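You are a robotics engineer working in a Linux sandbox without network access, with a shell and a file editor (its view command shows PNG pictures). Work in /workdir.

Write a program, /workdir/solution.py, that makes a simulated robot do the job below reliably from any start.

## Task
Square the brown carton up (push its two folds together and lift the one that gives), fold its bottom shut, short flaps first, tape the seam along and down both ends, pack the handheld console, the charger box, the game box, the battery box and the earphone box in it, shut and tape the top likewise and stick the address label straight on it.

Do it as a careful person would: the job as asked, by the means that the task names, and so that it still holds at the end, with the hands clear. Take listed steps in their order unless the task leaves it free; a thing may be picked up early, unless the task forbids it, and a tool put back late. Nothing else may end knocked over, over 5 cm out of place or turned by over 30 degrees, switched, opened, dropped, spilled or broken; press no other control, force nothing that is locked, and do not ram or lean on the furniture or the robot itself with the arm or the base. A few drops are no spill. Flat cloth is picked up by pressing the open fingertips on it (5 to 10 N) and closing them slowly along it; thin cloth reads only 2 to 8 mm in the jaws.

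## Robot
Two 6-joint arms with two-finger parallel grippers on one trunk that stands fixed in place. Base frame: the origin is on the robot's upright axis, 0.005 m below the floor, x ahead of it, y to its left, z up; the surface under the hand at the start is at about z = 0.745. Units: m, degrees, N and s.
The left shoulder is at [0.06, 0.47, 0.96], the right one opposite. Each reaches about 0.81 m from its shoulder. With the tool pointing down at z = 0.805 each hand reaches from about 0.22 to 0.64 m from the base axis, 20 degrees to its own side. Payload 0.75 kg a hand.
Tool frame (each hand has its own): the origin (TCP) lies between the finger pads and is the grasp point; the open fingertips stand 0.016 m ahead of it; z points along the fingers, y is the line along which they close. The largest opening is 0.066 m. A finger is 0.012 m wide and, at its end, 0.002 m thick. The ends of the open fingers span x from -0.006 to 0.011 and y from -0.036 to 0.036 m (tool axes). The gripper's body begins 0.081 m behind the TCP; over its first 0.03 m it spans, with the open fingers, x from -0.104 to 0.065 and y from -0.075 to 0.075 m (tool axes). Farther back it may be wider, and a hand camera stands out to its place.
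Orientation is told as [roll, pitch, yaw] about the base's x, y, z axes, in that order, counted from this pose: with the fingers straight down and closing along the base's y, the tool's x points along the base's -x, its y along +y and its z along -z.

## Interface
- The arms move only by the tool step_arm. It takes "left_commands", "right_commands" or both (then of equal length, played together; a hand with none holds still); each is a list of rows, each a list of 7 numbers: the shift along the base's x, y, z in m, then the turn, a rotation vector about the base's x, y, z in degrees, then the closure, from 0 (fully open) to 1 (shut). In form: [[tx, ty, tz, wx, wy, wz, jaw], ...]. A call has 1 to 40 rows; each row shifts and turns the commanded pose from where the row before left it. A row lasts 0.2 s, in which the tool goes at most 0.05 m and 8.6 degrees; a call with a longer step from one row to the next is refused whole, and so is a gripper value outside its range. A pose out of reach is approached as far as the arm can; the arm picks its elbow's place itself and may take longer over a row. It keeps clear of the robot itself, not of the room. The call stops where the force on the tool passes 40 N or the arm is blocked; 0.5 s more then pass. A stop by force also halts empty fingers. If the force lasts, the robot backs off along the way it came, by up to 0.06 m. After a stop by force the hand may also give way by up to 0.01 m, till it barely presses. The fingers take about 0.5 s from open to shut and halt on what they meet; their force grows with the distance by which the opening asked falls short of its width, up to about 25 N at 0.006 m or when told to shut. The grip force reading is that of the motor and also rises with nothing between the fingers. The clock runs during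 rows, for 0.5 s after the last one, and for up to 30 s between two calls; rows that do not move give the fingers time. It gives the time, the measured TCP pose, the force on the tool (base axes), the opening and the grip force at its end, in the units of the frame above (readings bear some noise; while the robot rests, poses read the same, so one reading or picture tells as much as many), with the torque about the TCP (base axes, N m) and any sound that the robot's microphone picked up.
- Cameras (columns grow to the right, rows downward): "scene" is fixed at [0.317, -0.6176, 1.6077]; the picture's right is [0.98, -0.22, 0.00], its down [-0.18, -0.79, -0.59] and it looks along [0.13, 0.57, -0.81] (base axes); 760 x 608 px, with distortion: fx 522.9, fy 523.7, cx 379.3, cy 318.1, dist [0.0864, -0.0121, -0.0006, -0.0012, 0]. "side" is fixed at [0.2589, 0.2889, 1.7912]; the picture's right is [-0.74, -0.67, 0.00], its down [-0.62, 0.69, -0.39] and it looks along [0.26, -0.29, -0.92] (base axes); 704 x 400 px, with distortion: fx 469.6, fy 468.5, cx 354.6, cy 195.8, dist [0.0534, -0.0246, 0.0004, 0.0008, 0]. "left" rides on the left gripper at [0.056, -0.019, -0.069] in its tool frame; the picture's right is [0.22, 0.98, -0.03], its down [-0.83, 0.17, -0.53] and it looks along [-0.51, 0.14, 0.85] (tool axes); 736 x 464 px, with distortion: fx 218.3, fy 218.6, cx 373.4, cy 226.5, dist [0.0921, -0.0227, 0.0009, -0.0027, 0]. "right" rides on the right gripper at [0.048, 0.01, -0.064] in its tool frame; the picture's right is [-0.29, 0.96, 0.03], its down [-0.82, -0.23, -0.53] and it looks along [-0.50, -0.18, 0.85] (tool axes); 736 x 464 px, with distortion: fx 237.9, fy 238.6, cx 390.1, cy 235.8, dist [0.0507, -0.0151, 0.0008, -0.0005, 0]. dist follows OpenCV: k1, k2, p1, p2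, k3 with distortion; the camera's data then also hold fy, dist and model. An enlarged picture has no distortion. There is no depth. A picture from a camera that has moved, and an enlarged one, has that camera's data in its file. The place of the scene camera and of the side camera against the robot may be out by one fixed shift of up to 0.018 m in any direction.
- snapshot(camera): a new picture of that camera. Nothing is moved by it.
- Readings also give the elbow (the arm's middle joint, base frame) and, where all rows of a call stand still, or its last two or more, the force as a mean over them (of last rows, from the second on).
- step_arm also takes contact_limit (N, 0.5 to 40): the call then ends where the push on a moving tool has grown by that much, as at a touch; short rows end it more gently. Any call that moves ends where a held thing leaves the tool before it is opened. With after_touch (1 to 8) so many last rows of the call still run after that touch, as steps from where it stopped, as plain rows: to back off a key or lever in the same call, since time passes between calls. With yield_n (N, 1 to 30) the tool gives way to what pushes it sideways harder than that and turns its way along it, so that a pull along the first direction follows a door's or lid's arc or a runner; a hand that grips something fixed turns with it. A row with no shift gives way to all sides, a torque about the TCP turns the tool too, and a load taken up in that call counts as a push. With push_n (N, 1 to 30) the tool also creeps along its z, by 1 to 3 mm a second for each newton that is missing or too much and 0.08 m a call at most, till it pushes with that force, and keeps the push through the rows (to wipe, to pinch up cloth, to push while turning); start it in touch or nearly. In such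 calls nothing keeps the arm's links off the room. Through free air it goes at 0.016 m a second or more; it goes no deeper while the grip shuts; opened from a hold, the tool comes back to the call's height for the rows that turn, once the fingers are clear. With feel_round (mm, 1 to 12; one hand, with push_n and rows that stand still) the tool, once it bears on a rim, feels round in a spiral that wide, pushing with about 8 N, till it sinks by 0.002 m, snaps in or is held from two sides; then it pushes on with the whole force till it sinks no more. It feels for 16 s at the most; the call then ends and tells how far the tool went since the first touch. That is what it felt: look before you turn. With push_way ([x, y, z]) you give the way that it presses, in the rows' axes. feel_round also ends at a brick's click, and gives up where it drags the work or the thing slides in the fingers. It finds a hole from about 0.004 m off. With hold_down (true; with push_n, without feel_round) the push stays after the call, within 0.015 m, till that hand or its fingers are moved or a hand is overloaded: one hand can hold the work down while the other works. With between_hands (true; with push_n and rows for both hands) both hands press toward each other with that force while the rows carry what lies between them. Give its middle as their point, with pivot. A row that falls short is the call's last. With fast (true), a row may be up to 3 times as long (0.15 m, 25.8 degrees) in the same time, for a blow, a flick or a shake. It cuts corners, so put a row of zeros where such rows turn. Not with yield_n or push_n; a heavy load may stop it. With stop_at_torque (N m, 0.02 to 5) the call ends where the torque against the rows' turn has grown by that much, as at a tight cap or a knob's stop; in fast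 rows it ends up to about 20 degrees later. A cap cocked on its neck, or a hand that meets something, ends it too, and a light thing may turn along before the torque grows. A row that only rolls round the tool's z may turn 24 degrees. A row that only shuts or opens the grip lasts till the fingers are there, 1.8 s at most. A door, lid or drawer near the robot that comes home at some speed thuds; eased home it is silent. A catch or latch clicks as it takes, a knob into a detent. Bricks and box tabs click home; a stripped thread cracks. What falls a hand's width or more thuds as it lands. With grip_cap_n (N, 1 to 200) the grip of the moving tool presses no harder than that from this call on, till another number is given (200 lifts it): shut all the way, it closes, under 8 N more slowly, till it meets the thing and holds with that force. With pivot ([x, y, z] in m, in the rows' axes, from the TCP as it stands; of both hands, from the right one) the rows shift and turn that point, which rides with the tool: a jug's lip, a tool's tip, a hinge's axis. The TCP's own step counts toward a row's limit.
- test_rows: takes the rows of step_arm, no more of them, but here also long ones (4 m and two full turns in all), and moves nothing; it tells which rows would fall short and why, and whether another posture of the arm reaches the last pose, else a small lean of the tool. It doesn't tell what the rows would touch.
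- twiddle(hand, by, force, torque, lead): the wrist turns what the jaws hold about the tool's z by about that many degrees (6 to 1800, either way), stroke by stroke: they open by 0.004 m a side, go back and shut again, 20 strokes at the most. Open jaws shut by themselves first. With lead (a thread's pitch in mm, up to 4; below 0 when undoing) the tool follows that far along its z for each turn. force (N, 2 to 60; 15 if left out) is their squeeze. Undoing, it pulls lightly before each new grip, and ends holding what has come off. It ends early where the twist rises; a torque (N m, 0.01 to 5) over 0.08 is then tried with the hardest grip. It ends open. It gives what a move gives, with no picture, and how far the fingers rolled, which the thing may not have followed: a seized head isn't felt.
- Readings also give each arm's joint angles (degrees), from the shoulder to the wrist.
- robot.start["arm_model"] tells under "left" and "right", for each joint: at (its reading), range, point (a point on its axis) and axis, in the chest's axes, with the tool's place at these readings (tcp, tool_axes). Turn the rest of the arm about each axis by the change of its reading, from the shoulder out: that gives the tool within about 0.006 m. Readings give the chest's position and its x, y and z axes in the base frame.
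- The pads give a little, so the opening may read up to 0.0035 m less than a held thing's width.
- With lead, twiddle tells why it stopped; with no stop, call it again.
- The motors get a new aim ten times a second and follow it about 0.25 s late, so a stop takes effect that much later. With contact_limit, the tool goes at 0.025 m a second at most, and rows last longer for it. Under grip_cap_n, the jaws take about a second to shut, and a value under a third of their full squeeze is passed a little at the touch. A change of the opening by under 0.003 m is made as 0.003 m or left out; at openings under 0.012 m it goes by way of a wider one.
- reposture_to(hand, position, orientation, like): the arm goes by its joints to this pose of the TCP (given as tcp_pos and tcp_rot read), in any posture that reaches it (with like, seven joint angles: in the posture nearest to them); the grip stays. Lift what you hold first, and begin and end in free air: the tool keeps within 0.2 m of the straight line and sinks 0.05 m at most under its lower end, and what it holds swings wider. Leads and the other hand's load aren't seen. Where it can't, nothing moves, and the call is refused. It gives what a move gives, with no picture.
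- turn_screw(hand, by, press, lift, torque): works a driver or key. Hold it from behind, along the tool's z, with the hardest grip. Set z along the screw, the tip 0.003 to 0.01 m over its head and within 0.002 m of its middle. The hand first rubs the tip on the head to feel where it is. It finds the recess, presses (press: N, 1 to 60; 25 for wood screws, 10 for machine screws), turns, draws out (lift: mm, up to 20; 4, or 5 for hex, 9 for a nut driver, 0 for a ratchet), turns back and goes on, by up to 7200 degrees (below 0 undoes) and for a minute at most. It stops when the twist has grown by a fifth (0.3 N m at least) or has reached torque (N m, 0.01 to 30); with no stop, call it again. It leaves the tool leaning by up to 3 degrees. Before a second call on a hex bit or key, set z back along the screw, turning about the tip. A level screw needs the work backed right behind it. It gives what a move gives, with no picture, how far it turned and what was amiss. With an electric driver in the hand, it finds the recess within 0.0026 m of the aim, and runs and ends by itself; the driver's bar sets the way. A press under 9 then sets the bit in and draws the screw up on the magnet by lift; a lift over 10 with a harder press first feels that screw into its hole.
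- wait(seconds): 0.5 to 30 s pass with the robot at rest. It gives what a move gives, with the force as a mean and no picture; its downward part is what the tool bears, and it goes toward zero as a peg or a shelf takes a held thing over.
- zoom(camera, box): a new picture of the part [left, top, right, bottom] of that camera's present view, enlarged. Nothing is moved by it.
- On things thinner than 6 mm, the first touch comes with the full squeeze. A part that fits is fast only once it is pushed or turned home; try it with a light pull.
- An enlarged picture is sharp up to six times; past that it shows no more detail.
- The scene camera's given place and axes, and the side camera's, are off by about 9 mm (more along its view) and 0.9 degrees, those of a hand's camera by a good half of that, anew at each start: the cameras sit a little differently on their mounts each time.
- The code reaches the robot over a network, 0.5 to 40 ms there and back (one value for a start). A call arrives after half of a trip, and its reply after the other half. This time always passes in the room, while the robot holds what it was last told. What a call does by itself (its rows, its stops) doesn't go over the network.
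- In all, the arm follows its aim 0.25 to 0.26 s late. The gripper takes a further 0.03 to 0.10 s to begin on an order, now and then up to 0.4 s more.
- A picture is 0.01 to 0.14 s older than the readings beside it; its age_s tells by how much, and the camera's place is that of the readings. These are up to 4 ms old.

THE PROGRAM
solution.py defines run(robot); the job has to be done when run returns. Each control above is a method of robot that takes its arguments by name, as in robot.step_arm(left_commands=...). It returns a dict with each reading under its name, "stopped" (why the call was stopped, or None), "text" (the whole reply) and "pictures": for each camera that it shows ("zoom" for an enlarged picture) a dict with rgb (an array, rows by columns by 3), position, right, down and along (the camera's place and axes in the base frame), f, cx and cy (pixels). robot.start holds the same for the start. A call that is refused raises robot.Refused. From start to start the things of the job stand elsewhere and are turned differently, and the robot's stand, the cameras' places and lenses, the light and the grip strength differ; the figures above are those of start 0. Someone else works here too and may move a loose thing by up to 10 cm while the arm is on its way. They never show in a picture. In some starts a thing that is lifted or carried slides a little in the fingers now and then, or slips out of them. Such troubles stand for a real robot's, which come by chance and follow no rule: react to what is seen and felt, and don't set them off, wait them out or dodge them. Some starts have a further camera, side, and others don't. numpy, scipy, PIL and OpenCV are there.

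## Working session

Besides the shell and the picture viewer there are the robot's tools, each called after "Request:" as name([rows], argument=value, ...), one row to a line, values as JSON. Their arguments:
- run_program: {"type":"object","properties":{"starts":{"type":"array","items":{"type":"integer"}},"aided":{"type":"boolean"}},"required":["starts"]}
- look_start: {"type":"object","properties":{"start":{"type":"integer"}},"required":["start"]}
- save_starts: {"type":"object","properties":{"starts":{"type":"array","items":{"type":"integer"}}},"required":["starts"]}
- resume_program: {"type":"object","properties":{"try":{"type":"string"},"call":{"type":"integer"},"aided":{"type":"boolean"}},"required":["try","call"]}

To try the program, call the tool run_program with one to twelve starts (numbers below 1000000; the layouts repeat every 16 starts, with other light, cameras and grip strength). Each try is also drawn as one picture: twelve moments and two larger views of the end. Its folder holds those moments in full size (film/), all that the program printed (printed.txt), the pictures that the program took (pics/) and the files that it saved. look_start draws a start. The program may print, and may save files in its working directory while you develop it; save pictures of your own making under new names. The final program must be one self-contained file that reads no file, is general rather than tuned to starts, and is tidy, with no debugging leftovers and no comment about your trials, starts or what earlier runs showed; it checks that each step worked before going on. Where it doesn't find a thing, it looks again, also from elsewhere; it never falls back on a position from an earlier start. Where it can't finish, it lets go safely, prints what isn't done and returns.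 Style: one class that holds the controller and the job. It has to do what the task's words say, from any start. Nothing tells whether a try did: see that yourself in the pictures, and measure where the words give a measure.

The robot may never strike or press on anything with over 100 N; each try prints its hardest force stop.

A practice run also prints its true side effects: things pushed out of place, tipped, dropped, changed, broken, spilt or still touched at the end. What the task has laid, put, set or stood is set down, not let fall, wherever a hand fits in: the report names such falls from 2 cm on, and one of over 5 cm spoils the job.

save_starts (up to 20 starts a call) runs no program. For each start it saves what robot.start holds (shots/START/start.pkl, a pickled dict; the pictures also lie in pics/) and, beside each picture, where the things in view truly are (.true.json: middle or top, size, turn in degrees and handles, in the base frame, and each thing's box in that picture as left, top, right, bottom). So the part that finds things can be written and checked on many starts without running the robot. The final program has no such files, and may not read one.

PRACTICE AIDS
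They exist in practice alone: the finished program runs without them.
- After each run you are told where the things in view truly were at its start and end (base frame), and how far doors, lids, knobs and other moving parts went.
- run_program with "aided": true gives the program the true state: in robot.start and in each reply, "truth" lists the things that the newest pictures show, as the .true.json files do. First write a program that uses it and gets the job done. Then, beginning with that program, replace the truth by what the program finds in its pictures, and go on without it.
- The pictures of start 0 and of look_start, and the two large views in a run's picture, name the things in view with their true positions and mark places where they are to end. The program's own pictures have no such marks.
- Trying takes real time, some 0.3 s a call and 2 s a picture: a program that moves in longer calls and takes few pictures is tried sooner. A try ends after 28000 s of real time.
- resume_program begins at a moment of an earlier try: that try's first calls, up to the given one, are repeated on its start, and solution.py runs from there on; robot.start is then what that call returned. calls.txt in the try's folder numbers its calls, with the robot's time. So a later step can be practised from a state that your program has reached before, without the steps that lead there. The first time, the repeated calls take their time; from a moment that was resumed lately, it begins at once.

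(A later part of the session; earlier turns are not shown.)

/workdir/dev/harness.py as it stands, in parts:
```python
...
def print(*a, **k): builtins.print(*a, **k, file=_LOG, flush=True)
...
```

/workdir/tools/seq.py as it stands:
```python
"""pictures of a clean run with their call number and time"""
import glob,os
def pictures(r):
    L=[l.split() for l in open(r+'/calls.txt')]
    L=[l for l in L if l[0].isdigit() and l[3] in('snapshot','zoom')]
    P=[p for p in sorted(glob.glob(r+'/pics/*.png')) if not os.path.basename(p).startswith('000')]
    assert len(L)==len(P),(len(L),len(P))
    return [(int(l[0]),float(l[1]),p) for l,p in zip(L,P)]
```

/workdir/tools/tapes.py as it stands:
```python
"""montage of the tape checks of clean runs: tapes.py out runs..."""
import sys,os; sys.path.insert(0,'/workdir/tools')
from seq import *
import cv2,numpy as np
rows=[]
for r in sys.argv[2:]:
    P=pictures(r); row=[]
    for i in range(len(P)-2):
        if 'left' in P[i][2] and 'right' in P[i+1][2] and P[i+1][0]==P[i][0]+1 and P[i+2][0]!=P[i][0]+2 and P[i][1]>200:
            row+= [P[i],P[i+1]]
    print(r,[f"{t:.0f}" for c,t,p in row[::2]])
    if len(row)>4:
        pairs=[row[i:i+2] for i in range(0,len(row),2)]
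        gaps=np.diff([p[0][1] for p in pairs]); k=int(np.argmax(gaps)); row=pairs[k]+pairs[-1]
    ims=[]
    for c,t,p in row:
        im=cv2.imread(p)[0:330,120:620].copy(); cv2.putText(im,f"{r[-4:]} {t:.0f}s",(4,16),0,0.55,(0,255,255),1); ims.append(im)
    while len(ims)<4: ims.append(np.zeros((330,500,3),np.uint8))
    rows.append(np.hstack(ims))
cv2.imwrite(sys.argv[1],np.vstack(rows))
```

```bash
cd /workdir && cmp solution.py tmp/solution_151.py && echo same && wc solution.py && ls -d runs/153_* && python3 tools/tapes.py tmp/v.png runs/153_start56000[0-7] && python3 tools/tapes.py tmp/v2.png runs/153_start560009 runs/153_start560013 runs/153_start4000*; cmp solution.py tmp/solution_151.py && echo same
```

```text
same
 1558 11944 94158 solution.py
runs/153_start400000
runs/153_start400001
runs/153_start400003
runs/153_start400009
runs/153_start560000
runs/153_start560001
runs/153_start560003
runs/153_start560005
runs/153_start560006
runs/153_start560007
runs/153_start560009
runs/153_start560013
runs/153_start560000 ['382', '878']
runs/153_start560001 ['372', '863']
runs/153_start560003 ['398', '883']
runs/153_start560005 ['380', '866']
runs/153_start560006 ['375', '844']
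runs/153_start560007 ['404', '896']
runs/153_start560009 ['362', '834']
runs/153_start560013 ['369', '912']
runs/153_start400000 ['386', '908']
runs/153_start400001 ['371', '891']
runs/153_start400003 ['410', '908']
runs/153_start400009 ['366', '815']
same
```

```bash
cd /workdir && cat tools/rhythm.py | head -50; python3 tools/rhythm.py runs/151_* runs/153_* | cut -c1-260 | head -80
```

```text
"""compact rhythm of a clean run: moves between pictures"""
import sys; sys.path.insert(0,'/workdir/tools')
from seq import *
for r in sys.argv[1:]:
    o=[]; last=0
    for c,t,p in pictures(r):
        n=os.path.basename(p).split('_')[1][0]
        if c-last>1: o.append(f' {t:.0f}:{c-last-1}')
        o.append(n if n in 'lr' else ''); last=c
    print(r,''.join(o))
runs/151_start880002  5:2lr 8:1lr 11:1lr 13:1lr 17:1lr 22:1lr 24:1lr 27:1lr 31:1lr 34:1lr 36:1lr 40:1lr 50:2 68:1r 70:1r 73:1l 75:1lrll 80:1lr 90:3lr 119:11lr 149:7lr 169:8lr 205:8lr 227:4lr 248:5lr 256:1r 262:1r 281:9r 287:1r 306:7lr 383:29lr 388:1lr 404:4lr 
runs/151_start880004  5:2lr 8:1lr 11:1lr 13:1lr 17:1lr 22:1lr 25:1lr 27:1lr 31:1lr 34:1lr 37:1lr 41:1lr 51:2 70:1r 72:1r 75:1l 77:1lrll 82:1lr 94:3lr 122:11lr 152:7lr 172:8lr 209:8lr 230:4lr 252:5lr 274:4lr 277:1r 284:1r 303:7lr 381:29lr 386:1lr 402:4lr 425:6l
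runs/151_start880005  5:2lr 8:1lr 11:1lr 13:1lr 17:1lr 22:1lr 24:1lr 27:1lr 31:1lr 34:1lr 37:1lr 40:1lr 50:2 70:1r 73:1r 76:1l 77:1lrll 82:1lr 94:3lr 103:3lr 132:11lr 162:7lr 182:8lr 218:8lr 240:4lr 261:5lr 267:1r 274:1r 292:7lr 371:29lr 376:1lr 392:4lr 414:6l
runs/151_start880006  5:2lr 8:1lr 11:1lr 13:1lr 17:1lr 22:1lr 24:1lr 27:1lr 31:1lr 34:1lr 37:1lr 40:1lr 50:2 70:1r 72:1r 75:1l 77:1lrll 82:1lr 94:3lr 122:11lr 153:7lr 172:8lr 209:8lr 231:4lr 252:5lr 259:1r 266:1r 284:7lr 362:29lr 367:1lr 383:4lr 406:6lr 426:8l
runs/151_start880007  5:2lr 8:1lr 11:1lr 13:1lr 17:1lr 22:1lr 24:1lr 27:1lr 31:1lr 34:1lr 37:1lr 40:1lr 50:2 70:1r 72:1r 75:1l 77:1lrll 82:1lr 94:3lr 124:11lr 154:7lr 174:8lr 210:8lr 231:4lr 253:5lr 260:1r 266:1r 285:9r 292:1r 311:7lr 389:29lr 395:1lr 410:4lr 
runs/151_start880008  5:2lr 7:1lr 11:1lr 13:1lr 16:1lr 21:1lr 24:1lr 26:1lr 30:1lr 34:1lr 36:1lr 40:1lr 50:2 69:1r 72:1r 75:1l 76:1lrll 82:1lr 91:3lr 120:11lr 150:7lr 170:8lr 207:8lr 212:1lr 213:1lr 215:1lr 234:4lr 255:5lr 262:1r 268:1r 286:7lr 366:29lr 371:1l
runs/151_start880010  6:2lr 8:1lr 12:1lr 14:1lr 17:1lr 22:1lr 25:1lr 28:1lr 32:1lr 34:1lr 37:1lr 41:1lr 51:2 70:1r 73:1r 76:1l 77:1lrll 83:1lr 95:3lr 124:11lr 154:7lr 174:8lr 211:8lr 233:4lr 253:5lr 260:1r 267:1r 287:9r 293:1r 312:7lr 389:29lr 394:1lr 410:4lr 
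runs/151_start880011  5:2lr 8:1lr 11:1lr 14:1lr 18:1lr 22:1lr 25:1lr 28:1lr 32:1lr 35:1lr 38:1lr 42:1lr 52:2 72:1r 75:1r 78:1l 80:1lrll 86:1lr 96:3lr 126:11lr 157:7lr 176:8lr 214:8lr 235:4lr 256:5lr 263:1r 269:1r 290:9r 296:1r 315:7lr 393:29lr 399:1lr 415:4lr 
runs/151_start880012  6:2lr 8:1lr 12:1lr 14:1lr 18:1lr 23:1lr 25:1lr 28:1lr 32:1lr 35:1lr 38:1lr 42:1lr 52:2 70:1r 73:1r 75:1l 77:1lrll 83:1lr 95:3lr 125:11lr 155:7lr 176:8lr 212:8lr 234:4lr 255:5lr 262:1r 268:1r 287:7lr 366:29lr 371:1lr 388:4lr 410:6lr 431:8l
runs/151_start880013  5:2lr 8:1lr 11:1lr 14:1lr 17:1lr 22:1lr 25:1lr 27:1lr 31:1lr 34:1lr 37:1lr 40:1lr 51:2 72:1r 74:1r 77:1l 79:1lrll 84:1lr 115:16lr 125:3lr 154:11lr 184:7lr 204:8lr 241:8lr 262:4lr 283:5lr 290:1r 296:1r 315:7lr 393:29lr 398:1lr 414:4lr 436:
runs/151_start880014  5:2lr 8:1lr 11:1lr 14:1lr 17:1lr 22:1lr 25:1lr 27:1lr 31:1lr 34:1lr 37:1lr 40:1lr 50:2 70:1r 73:1r 76:1l 77:1lrll 83:1lr 93:3lr 122:11lr 152:7lr 172:8lr 208:8lr 229:4lr 251:5lr 258:1r 264:1r 282:9r 288:1r 306:7lr 384:29lr 389:1lr 405:4lr 
runs/151_start880015  5:2lr 8:1lr 11:1lr 13:1lr 17:1lr 22:1lr 24:1lr 27:1lr 31:1lr 34:1lr 37:1lr 40:1lr 50:2 69:1r 72:1r 75:1l 76:1lrll 81:1lr 93:3lr 122:11lr 152:7lr 172:8lr 209:8lr 230:4lr 251:5lr 258:1r 264:1r 283:7lr 360:29lr 365:1lr 381:4lr 404:6lr 424:8l
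runs/153_start400000  5:2lr 8:1lr 11:1lr 14:1lr 17:1lr 22:1lr 25:1lr 27:1lr 31:1lr 34:1lr 37:1lr 40:1lr 51:2 71:1r 74:1r 76:1l 78:1lrll 84:1lr 114:11lr 144:7lr 164:8lr 200:8lr 221:4lr 243:5lr 250:1r 256:1r 277:9r 284:1r 302:7lr 381:29lr 386:1lr 402:4lr 424:6lr
runs/153_start400001  5:2lr 8:1lr 11:1lr 14:1lr 17:1lr 22:1lr 25:1lr 28:1lr 32:1lr 35:1lr 38:1lr 41:1lr 52:2 73:1r 76:1r 78:1l 80:1lrll 86:1lr 98:3lr 126:11lr 157:7lr 177:8lr 213:8lr 234:4lr 256:5lr 263:1r 270:1r 288:7lr 366:29lr 371:1lr 387:4lr 410:6lr 430:8l
runs/153_start400003  5:2lr 8:1lr 11:1lr 14:1lr 17:1lr 22:1lr 25:1lr 28:1lr 32:1lr 35:1lr 38:1lr 41:1lr 51:2 72:1r 74:1r 78:1l 79:1lrll 88:1lr 99:3lr 110:3lr 140:11lr 170:7lr 190:8lr 227:8lr 249:4lr 270:5lr 276:1r 282:1r 301:9r 308:1r 326:7lr 405:29lr 410:1lr 
runs/153_start400009  5:2lr 8:1lr 11:1lr 13:1lr 17:1lr 22:1lr 24:1lr 27:1lr 31:1lr 34:1lr 37:1lr 40:1lr 50:2 71:1r 74:1r 76:1l 78:1lrll 84:1lr 94:3lr 122:11lr 152:7lr 172:8lr 209:8lr 231:4lr 252:5lr 258:1r 264:1r 282:7lr 361:29lr 366:1lr 382:4lr 405:6lr 425:8l
runs/153_start560000  5:2lr 8:1lr 11:1lr 13:1lr 17:1lr 22:1lr 25:1lr 27:1lr 31:1lr 34:1lr 37:1lr 40:1lr 50:2 70:1r 73:1r 76:1l 78:1lrll 83:1lr 112:11lr 142:7lr 162:8lr 198:8lr 219:4lr 240:5lr 247:1r 254:1r 274:9r 281:1r 299:7lr 377:29lr 382:1lr 398:4lr 421:6lr
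runs/153_start560001  5:2lr 8:1lr 11:1lr 13:1lr 17:1lr 22:1lr 25:1lr 28:1lr 32:1lr 34:1lr 37:1lr 41:1lr 51:2 72:1r 75:1r 78:1l 80:1lrll 85:1lr 96:3lr 126:11lr 156:7lr 176:8lr 213:8lr 234:4lr 255:5lr 263:1r 269:1r 287:7lr 367:29lr 372:1lr 388:4lr 411:6lr 432:8l
runs/153_start560003  5:2lr 8:1lr 11:1lr 13:1lr 17:1lr 22:1lr 24:1lr 27:1lr 31:1lr 34:1lr 36:1lr 40:1lr 50:2 70:1r 72:1r 75:1l 77:1lrll 82:1lr 93:3lr 103:3lr 133:11lr 163:7lr 182:8lr 218:8lr 240:4lr 261:5lr 267:1r 273:1r 292:9r 298:1r 316:7lr 393:29lr 398:1lr 
runs/153_start560005  5:2lr 8:1lr 11:1lr 13:1lr 17:1lr 22:1lr 25:1lr 27:1lr 31:1lr 34:1lr 37:1lr 40:1lr 51:2 71:1r 73:1r 76:1l 78:1lrll 84:1lr 95:3lr 105:3lr 135:11lr 165:7lr 185:8lr 221:8lr 242:4lr 264:5lr 270:1r 277:1r 296:7lr 375:29lr 380:1lr 396:4lr 419:6l
runs/153_start560006  6:2lr 9:1lr 12:1lr 14:1lr 18:1lr 23:1lr 26:1lr 29:1lr 33:1lr 36:1lr 39:1lr 42:1lr 52:2 72:1r 75:1r 78:1l 80:1lrll 88:1lr 99:3lr 129:11lr 160:7lr 180:8lr 217:8lr 239:4lr 260:5lr 266:1r 273:1r 291:7lr 370:29lr 375:1lr 391:4lr 414:6lr 434:8l
runs/153_start560007  5:2lr 8:1lr 11:1lr 14:1lr 17:1lr 22:1lr 25:1lr 28:1lr 32:1lr 34:1lr 37:1lr 41:1lr 51:2 71:1r 74:1r 77:1l 78:1lrll 84:1lr 96:3lr 106:3lr 135:11lr 166:7lr 185:8lr 221:8lr 242:4lr 263:5lr 270:1r 276:1r 295:9r 302:1r 320:7lr 399:29lr 404:1lr 
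runs/153_start560009  5:2lr 8:1lr 11:1lr 13:1lr 17:1lr 22:1lr 25:1lr 27:1lr 31:1lr 34:1lr 37:1lr 40:1lr 51:2 70:1r 73:1r 76:1l 77:1lrll 82:1lr 92:3lr 121:11lr 151:7lr 171:8lr 207:8lr 229:4lr 250:5lr 256:1r 262:1r 280:7lr 357:29lr 362:1lr 378:4lr 401:6lr 421:8l
runs/153_start560013  5:2lr 8:1lr 12:1lr 14:1lr 18:1lr 22:1lr 25:1lr 28:1lr 32:1lr 35:1lr 38:1lr 41:1lr 52:2 71:1r 74:1r 77:1l 79:1lrll 84:1lr 95:3lr 124:11lr 154:7lr 174:8lr 211:8lr 233:4lr 254:5lr 260:1r 266:1r 285:7lr 364:29lr 369:1lr 385:4lr 408:6lr 429:8l
```

View /workdir/tmp/v.png

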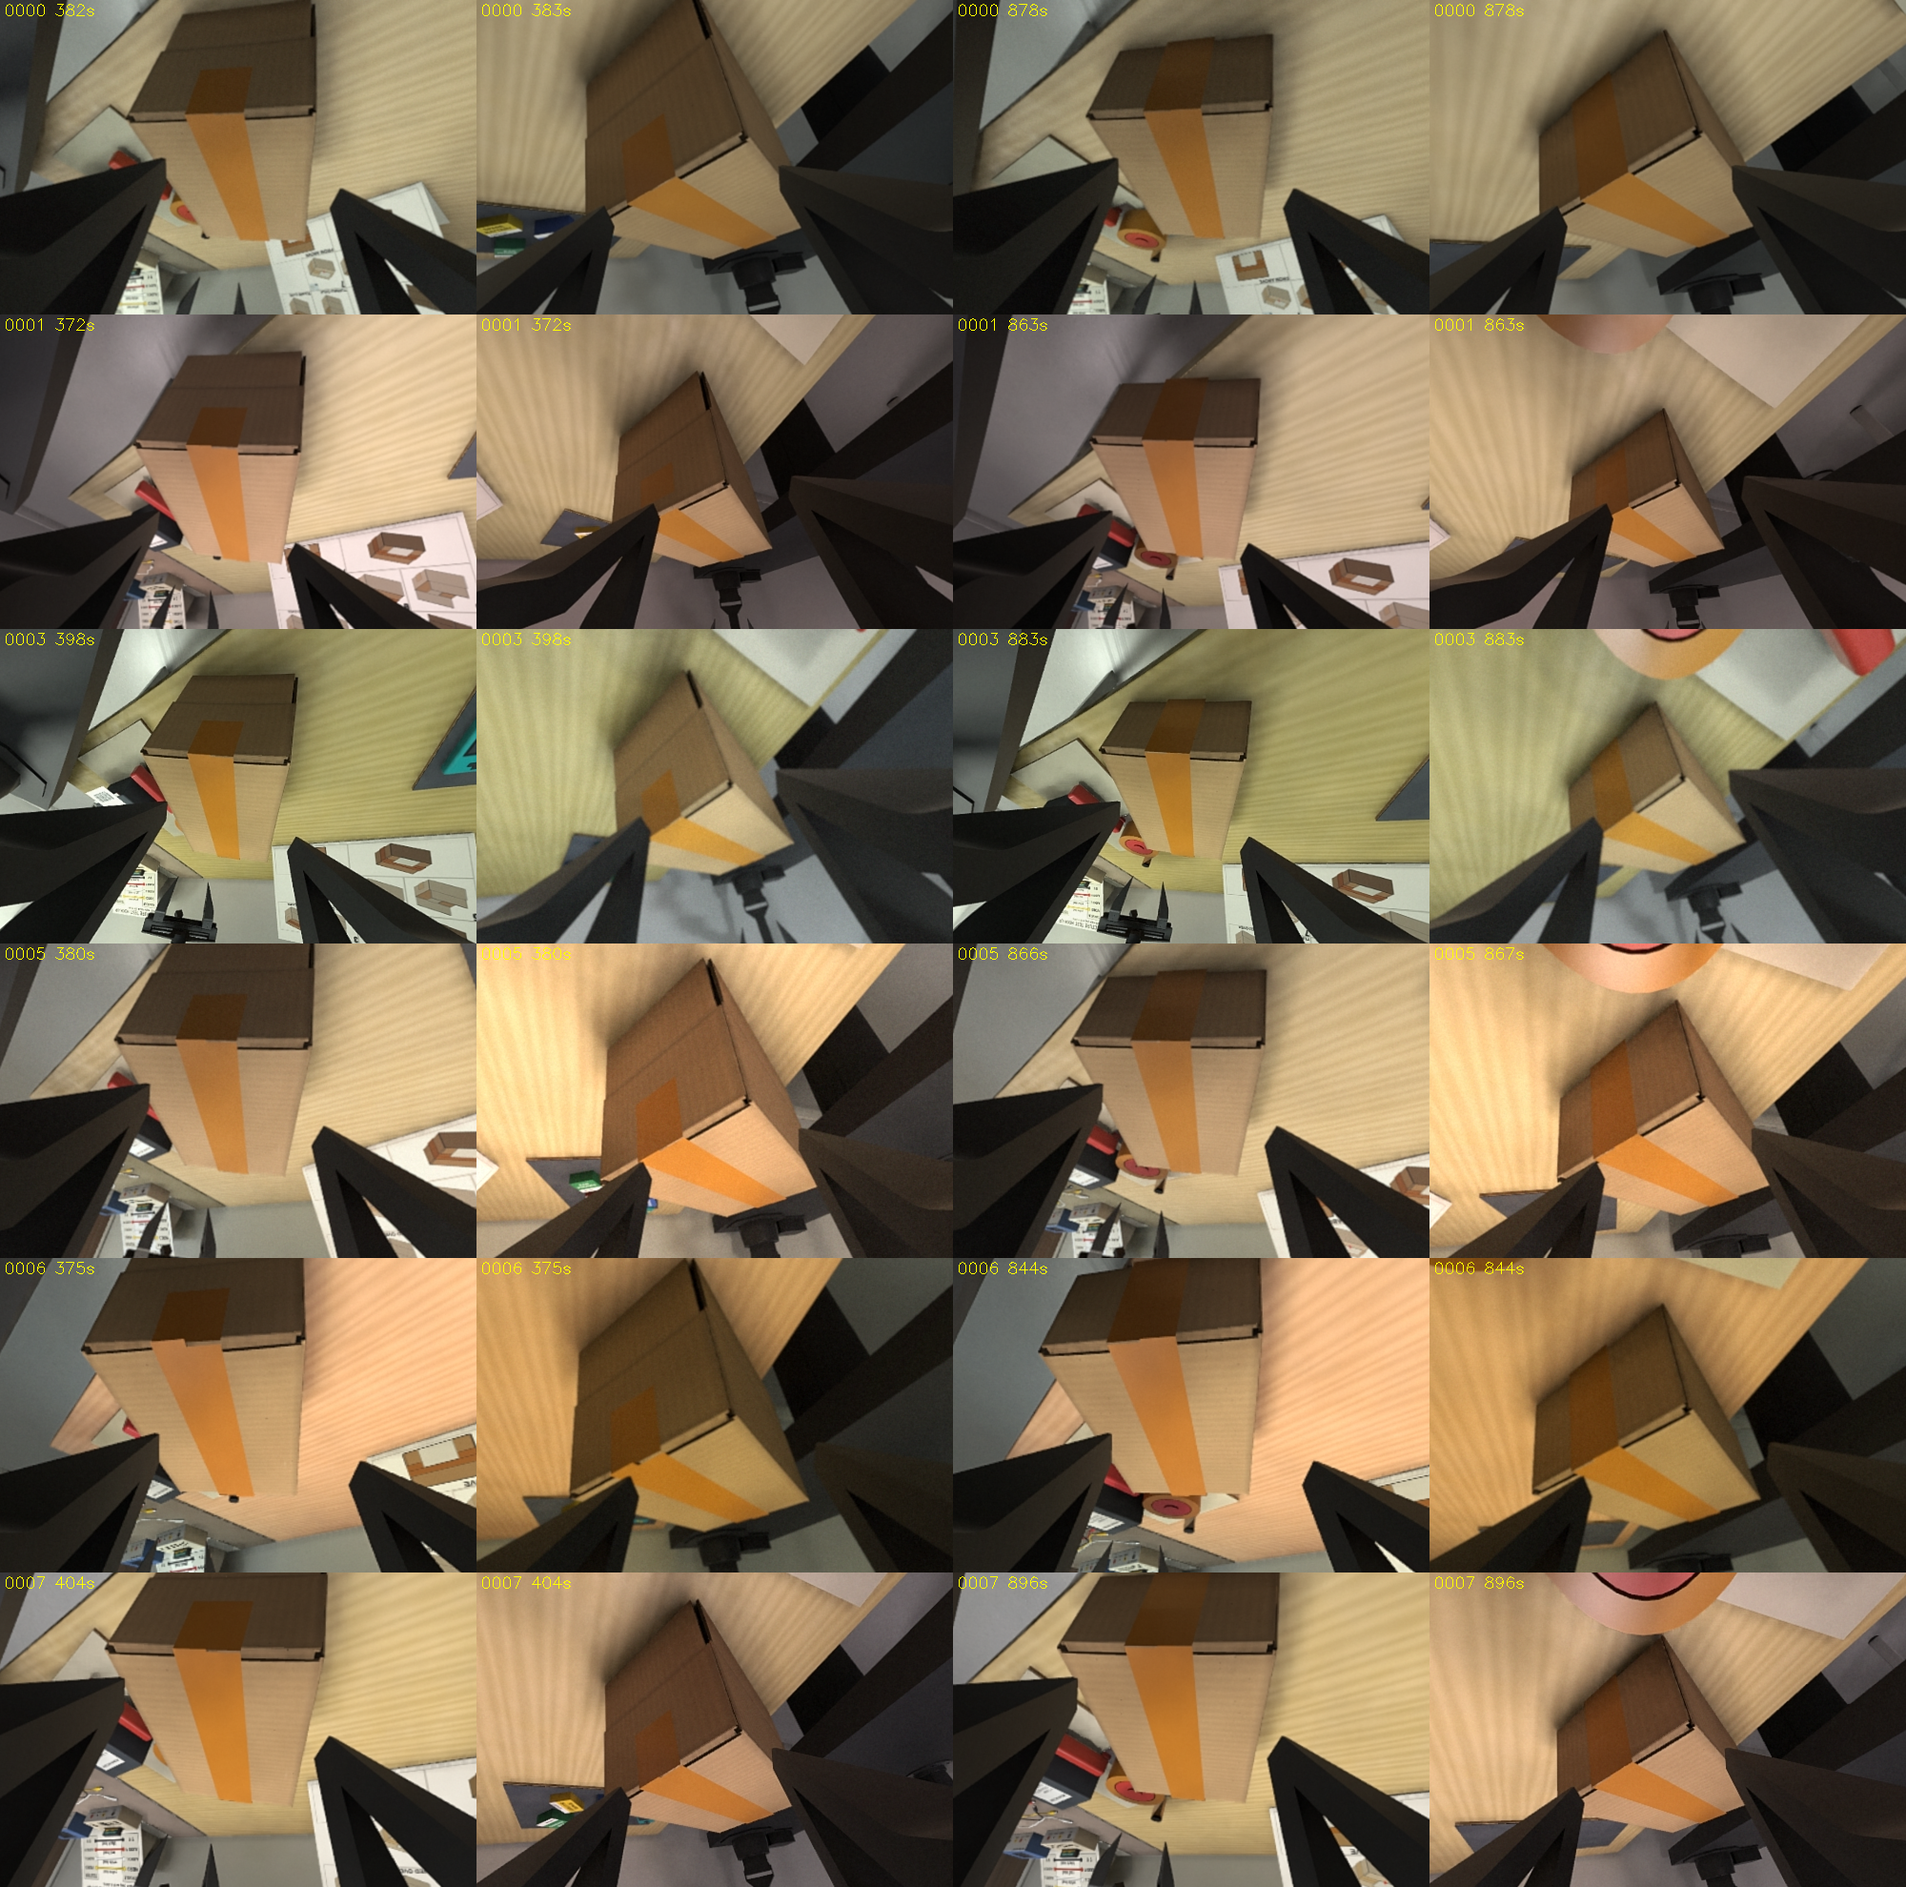

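View /workdir/tmp/v2.png

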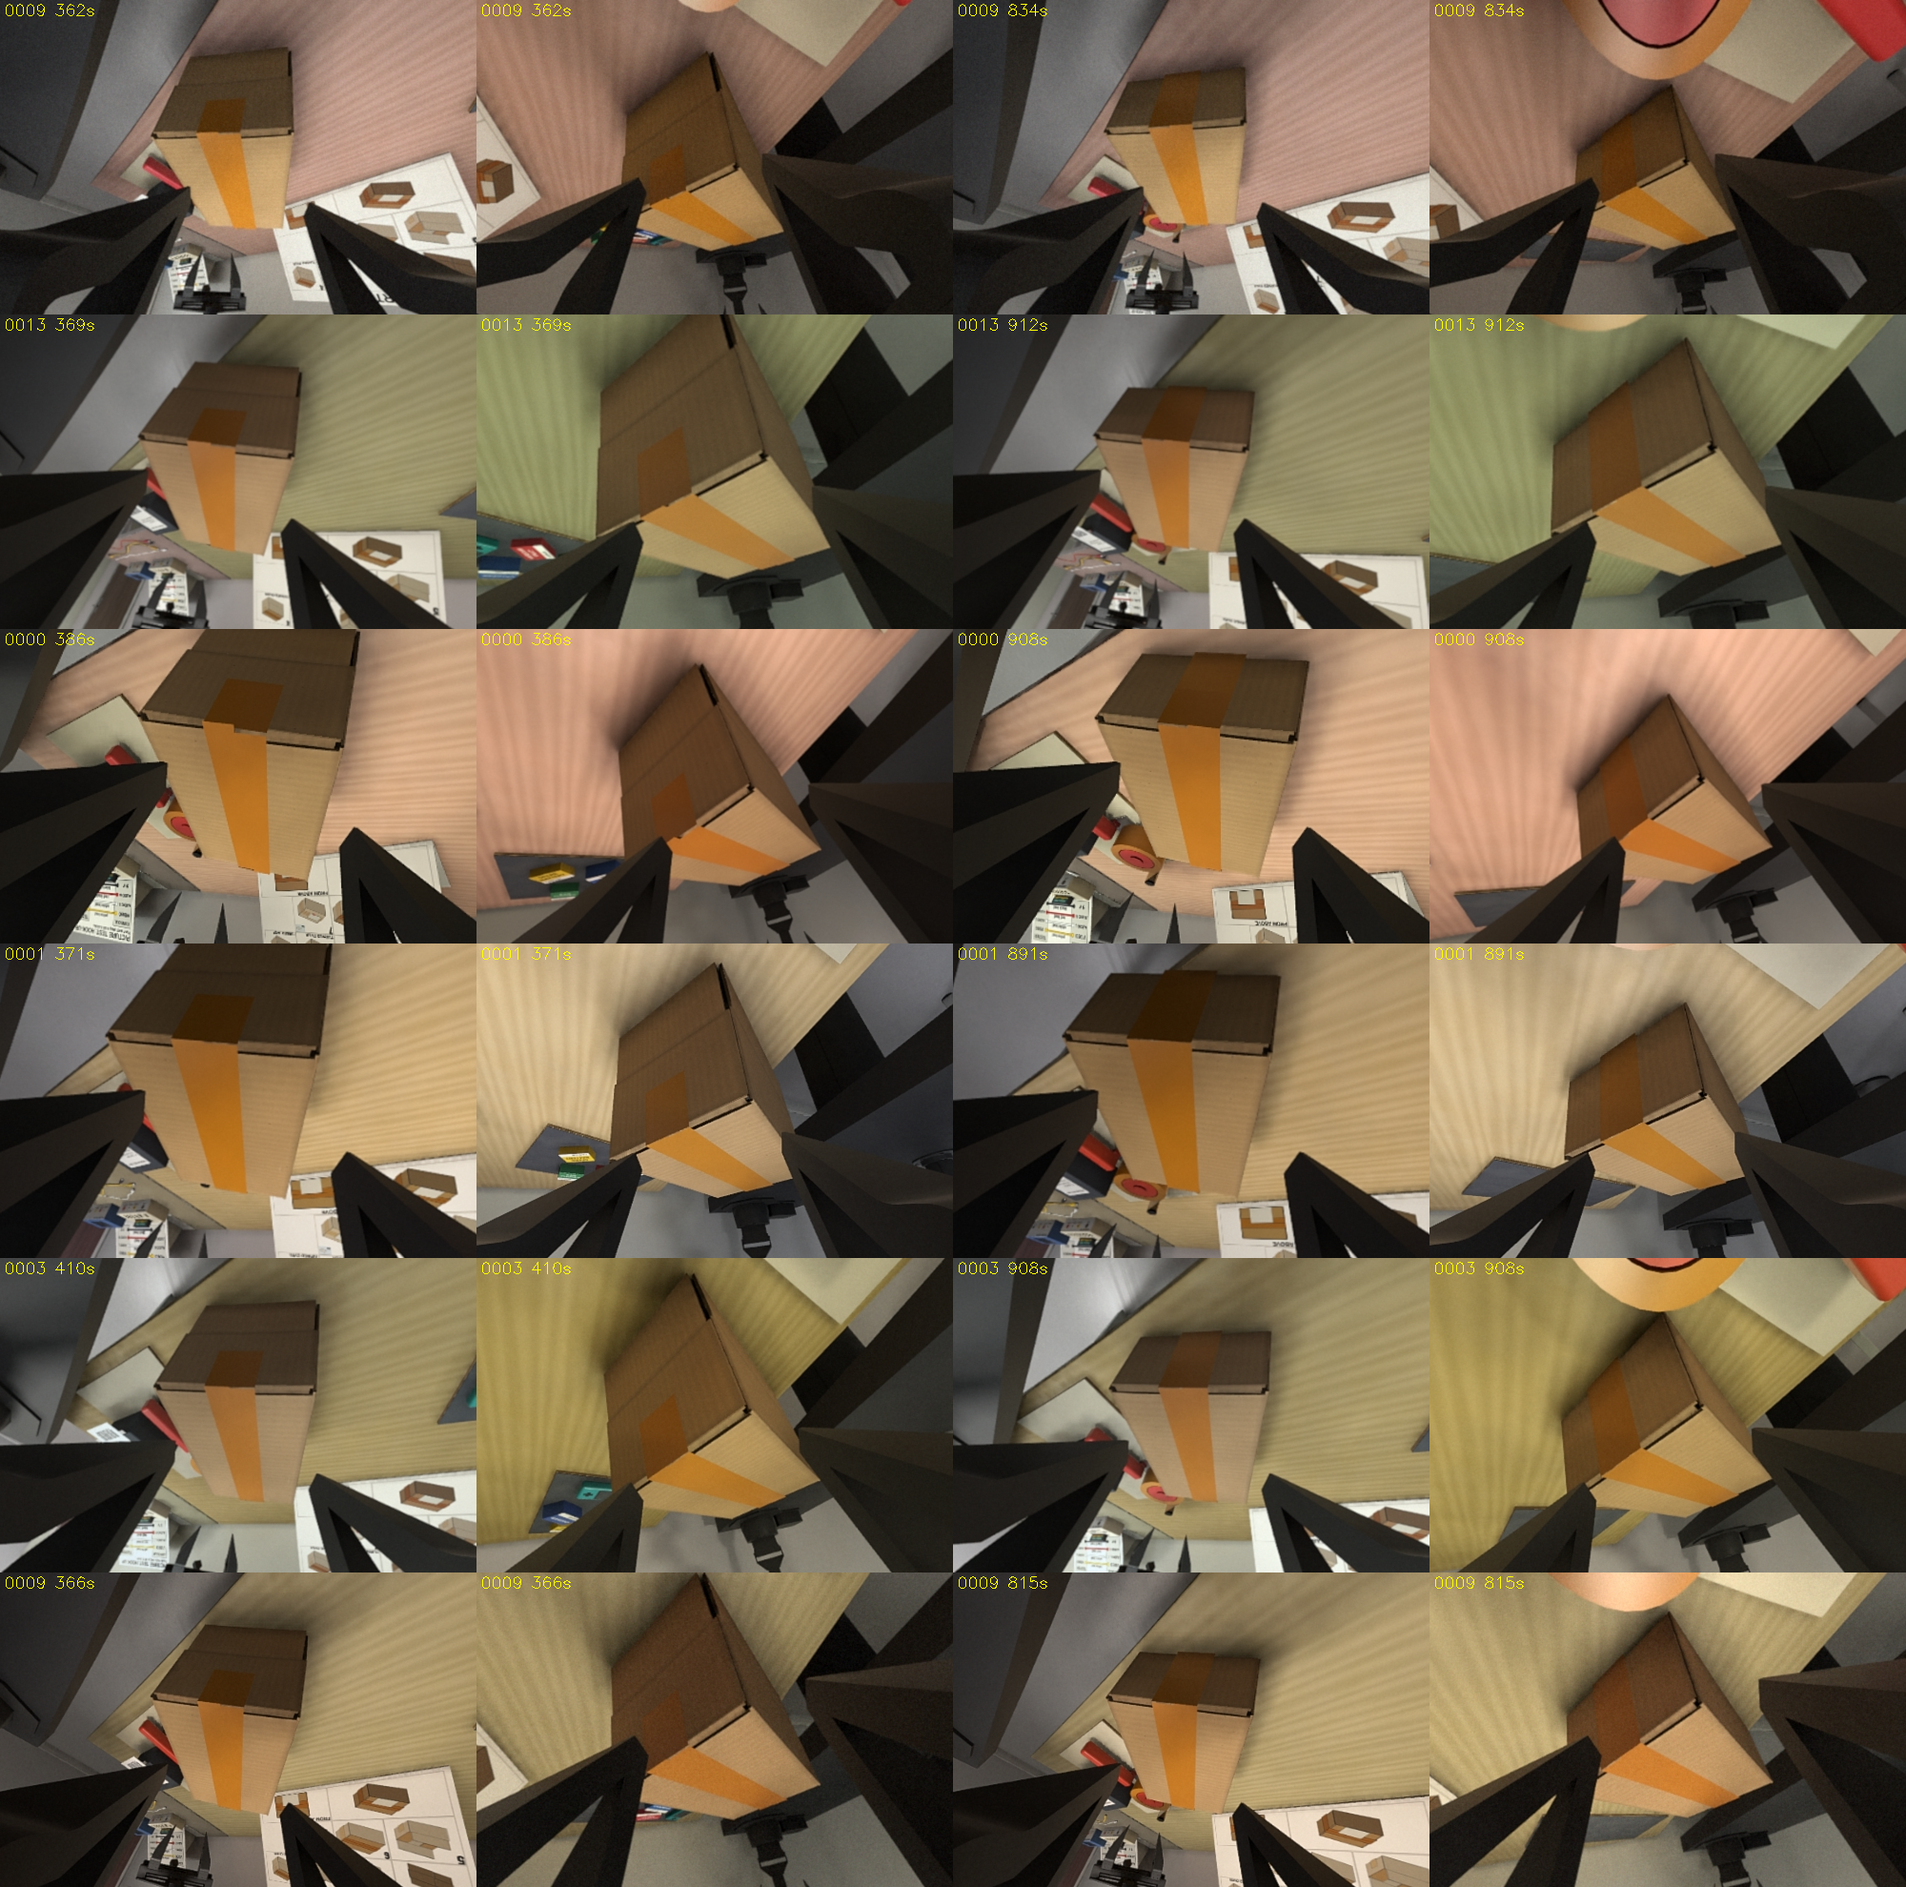

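```bash
cd /workdir && ls runs/153_start560000 | head -20; head -5 runs/153_start560000/calls.txt; for r in runs/151_* runs/153_*; do echo "$r $(wc -l < $r/calls.txt) calls; printed: $(head -c 200 $r/printed.txt | tr '\n' '|')"; done; grep -il -E "slip|left the tool|leaves" runs/15[13]_*/*.txt | head
```

```text
calls.txt
film
film.png
pics
printed.txt
solution.py
1 2.6 s step_arm
2 5.1 s step_arm
3 5.1 s snapshot
4 5.1 s snapshot
5 7.8 s step_arm
runs/151_start880002 568 calls; printed: The carton is packed, taped and labelled.|
runs/151_start880004 598 calls; printed: The carton is packed, taped and labelled.|
runs/151_start880005 529 calls; printed: The carton is packed, taped and labelled.|
runs/151_start880006 522 calls; printed: The carton is packed, taped and labelled.|
runs/151_start880007 594 calls; printed: The carton is packed, taped and labelled.|
runs/151_start880008 537 calls; printed: The carton is packed, taped and labelled.|
runs/151_start880010 599 calls; printed: The carton is packed, taped and labelled.|
runs/151_start880011 553 calls; printed: The carton is packed, taped and labelled.|
runs/151_start880012 563 calls; printed: The carton is packed, taped and labelled.|
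runs/151_start880013 580 calls; printed: The carton is packed, taped and labelled.|
runs/151_start880014 568 calls; printed: The carton is packed, taped and labelled.|
runs/151_start880015 547 calls; printed: The carton is packed, taped and labelled.|
runs/153_start400000 599 calls; printed: The carton is packed, taped and labelled.|
runs/153_start400001 579 calls; printed: The carton is packed, taped and labelled.|
runs/153_start400003 591 calls; printed: The carton is packed, taped and labelled.|
runs/153_start400009 522 calls; printed: The carton is packed, taped and labelled.|
runs/153_start560000 577 calls; printed: The carton is packed, taped and labelled.|
runs/153_start560001 552 calls; printed: The carton is packed, taped and labelled.|
runs/153_start560003 591 calls; printed: The carton is packed, taped and labelled.|
runs/153_start560005 552 calls; printed: The carton is packed, taped and labelled.|
runs/153_start560006 522 calls; printed: The carton is packed, taped and labelled.|
runs/153_start560007 575 calls; printed: The carton is packed, taped and labelled.|
runs/153_start560009 545 calls; printed: The carton is packed, taped and labelled.|
runs/153_start560013 582 calls; printed: The carton is packed, taped and labelled.|
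```

```bash
cd /workdir && python3 tools/rhythm.py runs/151_* runs/153_* | python3 -c "
import sys,re
for l in sys.stdin:
    n,*w=l.split()
    w=[x.split(':')[1] if ':' in x else x for x in w]
    i=[k for k,x in enumerate(w) if x.startswith('29')][0]
    print(n[-6:],' '.join(w[i:]))
"; head -12 tools/labels.py
```

```text
880002 29lr 1lr 4lr 6lr 8lr 5lr 1l 1l 1l 5l 5lr 1l 1l 1l 1l 5l 5lr 1l 1l 1l 3lr 1l 1l 1l 1l 5l 5lr 1l 1l 1l 1l 5l 5lr 1l 1l 1l 3lr 1l 1l 1l 1l 5l 5lr 1l 1l 1l 8lr 4lr 5lr 1r 1r 7lr 29lr 1lr 4lr 1r 1r 8l 23lr 1l 1r
880004 29lr 1lr 4lr 6lr 8lr 5lr 1lr 1lr 1lr 1l 1l 1l 5l 5lr 1l 1l 1l 1l 5l 5lr 1l 1l 1l 4lr 1l 5l 5lr 1l 1l 1l 3lr 1l 1l 1l 3lr 1l 1l 1l 1l 5l 5lr 1l 1l 1l 3lr 1l 1l 1l 1l 5l 5lr 1l 1l 1l 8lr 4lr 5lr 1r 1r 7lr 29lr 1lr 4lr 1r 1r 8l 23lr 1l 1r
880005 29lr 1lr 4lr 6lr 8lr 5lr 1l 1l 1l 5l 5lr 1l 1l 1l 1l 5l 5lr 1l 1l 1l 1l 5l 5lr 1l 1l 1l 1l 5l 5lr 1l 1l 1l 1l 5l 5lr 1l 1l 1l 8lr 4lr 5lr 1r 1r 7lr 29lr 1lr 4lr 1r 1r 8l 23lr 1l 1r
880006 29lr 1lr 4lr 6lr 8lr 5lr 1l 1l 1l 5l 5lr 1l 1l 1l 1l 5l 5lr 1l 1l 1l 1l 5l 5lr 1l 1l 1l 1l 5l 5lr 1l 1l 1l 1l 5l 5lr 1l 1l 1l 8lr 4lr 5lr 1r 1r 7lr 29lr 1lr 4lr 1r 1r 8l 23lr 1l 1r
880007 29lr 1lr 4lr 6lr 8lr 5lr 1l 1l 1l 5l 5lr 1l 1l 1l 1l 5l 5lr 1l 1l 1l 1l 12lr 1l 1l 1l 1l 5l 5lr 1l 1l 1l 3lr 1l 1l 1l 1l 5l 5lr 1l 1l 1l 3lr 1l 1l 1l 1l 5l 5lr 1l 1l 1l 8lr 4lr 5lr 1r 1r 7lr 29lr 1lr 4lr 1r 1r 8l 23lr 1l 1r
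880008 29lr 1lr 4lr 6lr 8lr 5lr 1l 1l 1l 5l 5lr 1l 1l 1l 1l 5l 5lr 1l 1l 1l 1l 5l 5lr 1l 1l 1l 1l 5l 5lr 1l 1l 1l 1l 5l 5lr 1l 1l 1l 8lr 4lr 5lr 1r 1r 7lr 29lr 1lr 4lr 1r 1r 8l 23lr 1l 1r
880010 29lr 1lr 4lr 6lr 8lr 5lr 1l 1l 1l 5l 5lr 1l 1l 1l 1l 5l 5lr 1l 1l 1l 3lr 1l 1l 1l 1l 5l 5lr 1l 1l 1l 3lr 1l 1l 1l 3lr 1l 1l 1l 1l 5l 5lr 1l 1l 1l 1l 5l 5lr 1l 1l 1l 8lr 4lr 5lr 1r 1r 7lr 29lr 1lr 4lr 1r 1r 8l 23lr 1l 1r 1r 9r
880011 29lr 1lr 4lr 6lr 8lr 5lr 1l 1l 1l 5l 5lr 1l 1l 1l 3lr 1l 1l 1l 1l 5l 5lr 1l 1l 1l 1l 5l 5lr 1l 1l 1l 1l 5l 5lr 1l 1l 1l 1l 5l 5lr 1l 1l 1l 8lr 4lr 5lr 1r 1r 7lr 29lr 1lr 4lr 1r 1r 8l 23lr 1l 1r
880012 29lr 1lr 4lr 6lr 8lr 5lr 1l 1l 1l 5l 5lr 1l 1l 1l 1l 12lr 1l 1l 1l 1l 5l 5lr 1l 1l 1l 1l 5l 5lr 1l 1l 1l 1l 5l 5lr 1l 1l 1l 3lr 1l 1l 1l 1l 5l 5lr 1l 1l 1l 8lr 4lr 5lr 1r 1r 7lr 29lr 1lr 4lr 1r 1r 8l 23lr 1l 1r
880013 29lr 1lr 4lr 6lr 8lr 5lr 1l 1l 1l 5l 5lr 1l 1l 1l 3lr 1l 1l 1l 1l 5l 5lr 1l 1l 1l 3lr 1l 1l 1l 1l 5l 5lr 1l 1l 1l 1l 5l 5lr 1l 1l 1l 1l 5l 5lr 1l 1l 1l 8lr 4lr 5lr 1r 1r 7lr 29lr 1lr 4lr 4lr 1r 1r 8l 23lr 1l 1r
880014 29lr 1lr 4lr 6lr 8lr 5lr 1l 1l 1l 5l 5lr 1l 1l 1l 1l 5l 5lr 1l 1l 1l 1l 5l 5lr 1l 1l 1l 3lr 1l 1l 1l 1l 5l 5lr 1l 1l 1l 3lr 1l 1l 1l 1l 5l 5lr 1l 1l 1l 8lr 4lr 5lr 1r 1r 7lr 29lr 1lr 4lr 1r 1r 8l 23lr 1l 1r
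880015 29lr 1lr 4lr 6lr 8lr 5lr 1l 1l 1l 5l 5lr 1l 1l 1l 1l 5l 5lr 1l 1l 1l 1l 5l 5lr 1l 1l 1l 1l 5l 5lr 1l 1l 1l 1l 5l 5lr 1l 1l 1l 8lr 4lr 5lr 1r 1r 10lr 1lr 1r 1r 7lr 29lr 1lr 4lr 1r 1r 8l 23lr 1l 1r
400000 29lr 1lr 4lr 6lr 8lr 5lr 1l 1l 1l 5l 5lr 1l 1l 1l 1l 8lr 1l 1l 1l 1l 5l 5lr 1l 1l 1l 1l 5l 5lr 1l 1l 1l 3lr 1l 1l 1l 1l 5l 5lr 1l 1l 1l 3lr 1l 1l 1l 1l 5l 5lr 1l 1l 1l 8lr 4lr 5lr 1r 1r 7lr 29lr 1lr 4lr 1r 1r 8l 23lr 1l 1r 1r 9r
400001 29lr 1lr 4lr 6lr 8lr 5lr 1l 1l 1l 5l 5lr 1l 1l 1l 1l 5l 5lr 1l 1l 1l 1l 5l 5lr 1l 1l 1l 3lr 1l 1l 1l 1l 13lr 1l 1l 1l 1l 5l 5lr 1l 1l 1l 3lr 1l 1l 1l 1l 5l 5lr 1l 1l 1l 8lr 4lr 5lr 1r 1r 7lr 29lr 1lr 4lr 1r 1r 8l 23lr 1l 1r
400003 29lr 1lr 4lr 6lr 8lr 5lr 1l 1l 1l 5l 5lr 1l 1l 1l 1l 5l 5lr 1l 1l 1l 3lr 1l 1l 1l 1l 5l 5lr 1l 1l 1l 3lr 1l 1l 1l 1l 5l 5lr 1l 1l 1l 1l 5l 5lr 1l 1l 1l 8lr 4lr 5lr 1r 1r 7lr 29lr 1lr 4lr 1r 1r 8l 23lr 1l 1r 1r 9r
400009 29lr 1lr 4lr 6lr 8lr 5lr 1l 1l 1l 5l 5lr 1l 1l 1l 1l 5l 5lr 1l 1l 1l 1l 5l 5lr 1l 1l 1l 1l 5l 5lr 1l 1l 1l 1l 5l 5lr 1l 1l 1l 8lr 4lr 5lr 1r 1r 7lr 29lr 1lr 4lr 1r 1r 8l 23lr 1l 1r
560000 29lr 1lr 4lr 6lr 8lr 5lr 1l 1l 1l 5l 5lr 1l 1l 1l 1l 5l 5lr 1l 1l 1l 1l 5l 5lr 1l 1l 1l 3lr 1l 1l 1l 1l 5l 5lr 1l 1l 1l 3lr 1l 1l 1l 1l 5l 5lr 1l 1l 1l 8lr 4lr 5lr 1r 1r 7lr 29lr 1lr 4lr 1r 1r 8l 23lr 1l 1r 1r 9r
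560001 29lr 1lr 4lr 6lr 8lr 5lr 1l 1l 1l 5l 5lr 1l 1l 1l 1l 5l 5lr 1l 1l 1l 1l 5l 5lr 1l 1l 1l 3lr 1l 1l 1l 1l 5l 5lr 1l 1l 1l 3lr 1l 1l 1l 1l 5l 5lr 1l 1l 1l 8lr 4lr 5lr 1r 1r 7lr 29lr 1lr 4lr 1r 1r 8l 23lr 1l 1r
560003 29lr 1lr 4lr 6lr 8lr 5lr 1l 1l 1l 5l 5lr 1l 1l 1l 1l 5l 5lr 1l 1l 1l 3lr 1l 1l 1l 1l 5l 5lr 1l 1l 1l 3lr 1l 1l 1l 1l 5l 5lr 1l 1l 1l 1l 5l 5lr 1l 1l 1l 8lr 4lr 5lr 1r 1r 7lr 29lr 1lr 4lr 1r 1r 8l 23lr 1l 1r 1r 9r
560005 29lr 1lr 4lr 6lr 8lr 5lr 1l 1l 1l 5l 5lr 1l 1l 1l 1l 5l 5lr 1l 1l 1l 1l 5l 5lr 1l 1l 1l 1l 5l 5lr 1l 1l 1l 1l 9lr 1l 1l 1l 1l 5l 5lr 1l 1l 1l 8lr 4lr 5lr 1r 1r 7lr 29lr 1lr 4lr 1r 1r 8l 23lr 1l 1r
560006 29lr 1lr 4lr 6lr 8lr 5lr 1l 1l 1l 5l 5lr 1l 1l 1l 1l 5l 5lr 1l 1l 1l 1l 5l 5lr 1l 1l 1l 1l 5l 5lr 1l 1l 1l 1l 5l 5lr 1l 1l 1l 8lr 4lr 5lr 1r 1r 7lr 29lr 1lr 4lr 1r 1r 8l 23lr 1l 1r
560007 29lr 1lr 4lr 6lr 8lr 5lr 1l 1l 1l 5l 5lr 1l 1l 1l 1l 5l 5lr 1l 1l 1l 1l 5l 5lr 1l 1l 1l 3lr 1l 1l 1l 1l 5l 5lr 1l 1l 1l 3lr 1l 1l 1l 1l 5l 5lr 1l 1l 1l 8lr 4lr 5lr 1r 1r 7lr 29lr 1lr 4lr 1r 1r 8l 23lr 1l 1r
560009 29lr 1lr 4lr 6lr 8lr 5lr 1l 1l 1l 5l 5lr 1l 1l 1l 1l 9lr 1l 1l 1l 1l 5l 5lr 1l 1l 1l 1l 5l 5lr 1l 1l 1l 1l 5l 5lr 1l 1l 1l 1l 5l 5lr 1l 1l 1l 8lr 4lr 5lr 1r 1r 7lr 29lr 1lr 4lr 1r 1r 8l 23lr 1l 1r
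560013 29lr 1lr 4lr 6lr 8lr 5lr 1l 1l 1l 5l 5lr 1l 1l 1l 3lr 1l 1l 1l 3lr 1l 1l 1l 1l 5l 5lr 1l 1l 1l 3lr 1l 1l 1l 3lr 1l 1l 1l 1l 5l 5lr 1l 1l 1l 1l 5l 5lr 1l 1l 1l 1l 5l 5lr 1l 1l 1l 8lr 4lr 5lr 1r 1r 7lr 29lr 1lr 4lr 1r 1r 8l 23lr 1l 1r
"""montage of the last left-hand picture (label check) of clean runs"""
import sys; sys.path.insert(0,'/workdir/tools')
from seq import *
import cv2,numpy as np
ims=[]
for r in sys.argv[2:]:
    c,t,p=[x for x in pictures(r) if 'left' in x[2]][-1]
    im=cv2.imread(p)[70:370,170:570].copy(); cv2.putText(im,f"{r[-4:]} {t:.0f}s",(4,16),0,0.55,(0,255,255),1); ims.append(im)
while len(ims)%4: ims.append(0*ims[0])
cv2.imwrite(sys.argv[1],np.vstack([np.hstack(ims[i:i+4]) for i in range(0,len(ims),4)]))
```

```bash
cd /workdir && grep -n -E "^class |^def |^import |^from " solution.py | head -60; echo ---; grep -n -i -E "open\(|imwrite|\.save\(|truth|pickle|debug|TODO|start [0-9]|trial|earlier run|print\(" solution.py; python3 -m pyflakes solution.py 2>&1 | head
```

```text
6:from collections import namedtuple
7:from contextlib import suppress
8:from functools import partial
10:import cv2
11:import numpy as np
12:from scipy import sparse
13:from scipy.optimize import least_squares
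14:from scipy.sparse.csgraph import connected_components
15:from scipy.spatial.transform import Rotation
74:def unit(v):
78:def lean(a, b, degrees):
84:def turn(vector):
89:def turn_of(matrix):
93:def heading(v):
97:def wrap(degrees, period=360):
101:def tool(along, closing):
108:def level(yaw):
113:def facing(way, tilt, roll=0):
118:def outside(spot, size, points):
124:def outline(spot, size, count=5):
130:def size_of(name, item):
134:def forward(hand, q):
148:def inverse(hand, place, axes):
159:def leeway(q):
164:def jacobian(arm):
169:def own_weight(arm):
175:def project(view, points):
187:def in_sight(view, points, pixels):
193:def resample(view, points):
199:def grid(middle, across, down, half_width, half_height, step):
204:def landmarks(view, plane):
222:def pair_up(views, marks, flat):
240:def sightings(views):
254:def facing_view(view, at, half):
261:def edge_fields(view):
273:def unhidden(view, plates, points):
281:def edges_of(plates):
285:def fit(views, shape, guess, spread):
326:def placed(rows, points, height=0.0):
333:def swept(start, end, by):
338:def block(low, high):
345:def circle(middle, radius, count=18):
350:def sleeve_shape(rows, rim):
362:def carton_shape(rows, table, rim):
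374:def item_shape(rows, name, table):
384:def gun_body():
393:def feeder_body():
400:def fingers_body():
408:def rigid_shape(body, rows):
413:def without(view, corners):
419:def without_fingers(view, arm, width):
427:def hue_match(rgb, hue):
433:def patches(views, hue, middle, half, count):
442:def loose_shape(body, place, axes, rows):
448:def label_shape(rows):
457:def paleness(view, places, card):
463:def tape_contrast(view, places, normals, across):
471:class Job:
1557:def run(robot):
---
1551:                print(f"Stopped because {failure}. Not done: {', '.join(names[done:])}.")
1554:        print("The carton is packed, taped and labelled.")
python3.13: No module named pyflakes
```

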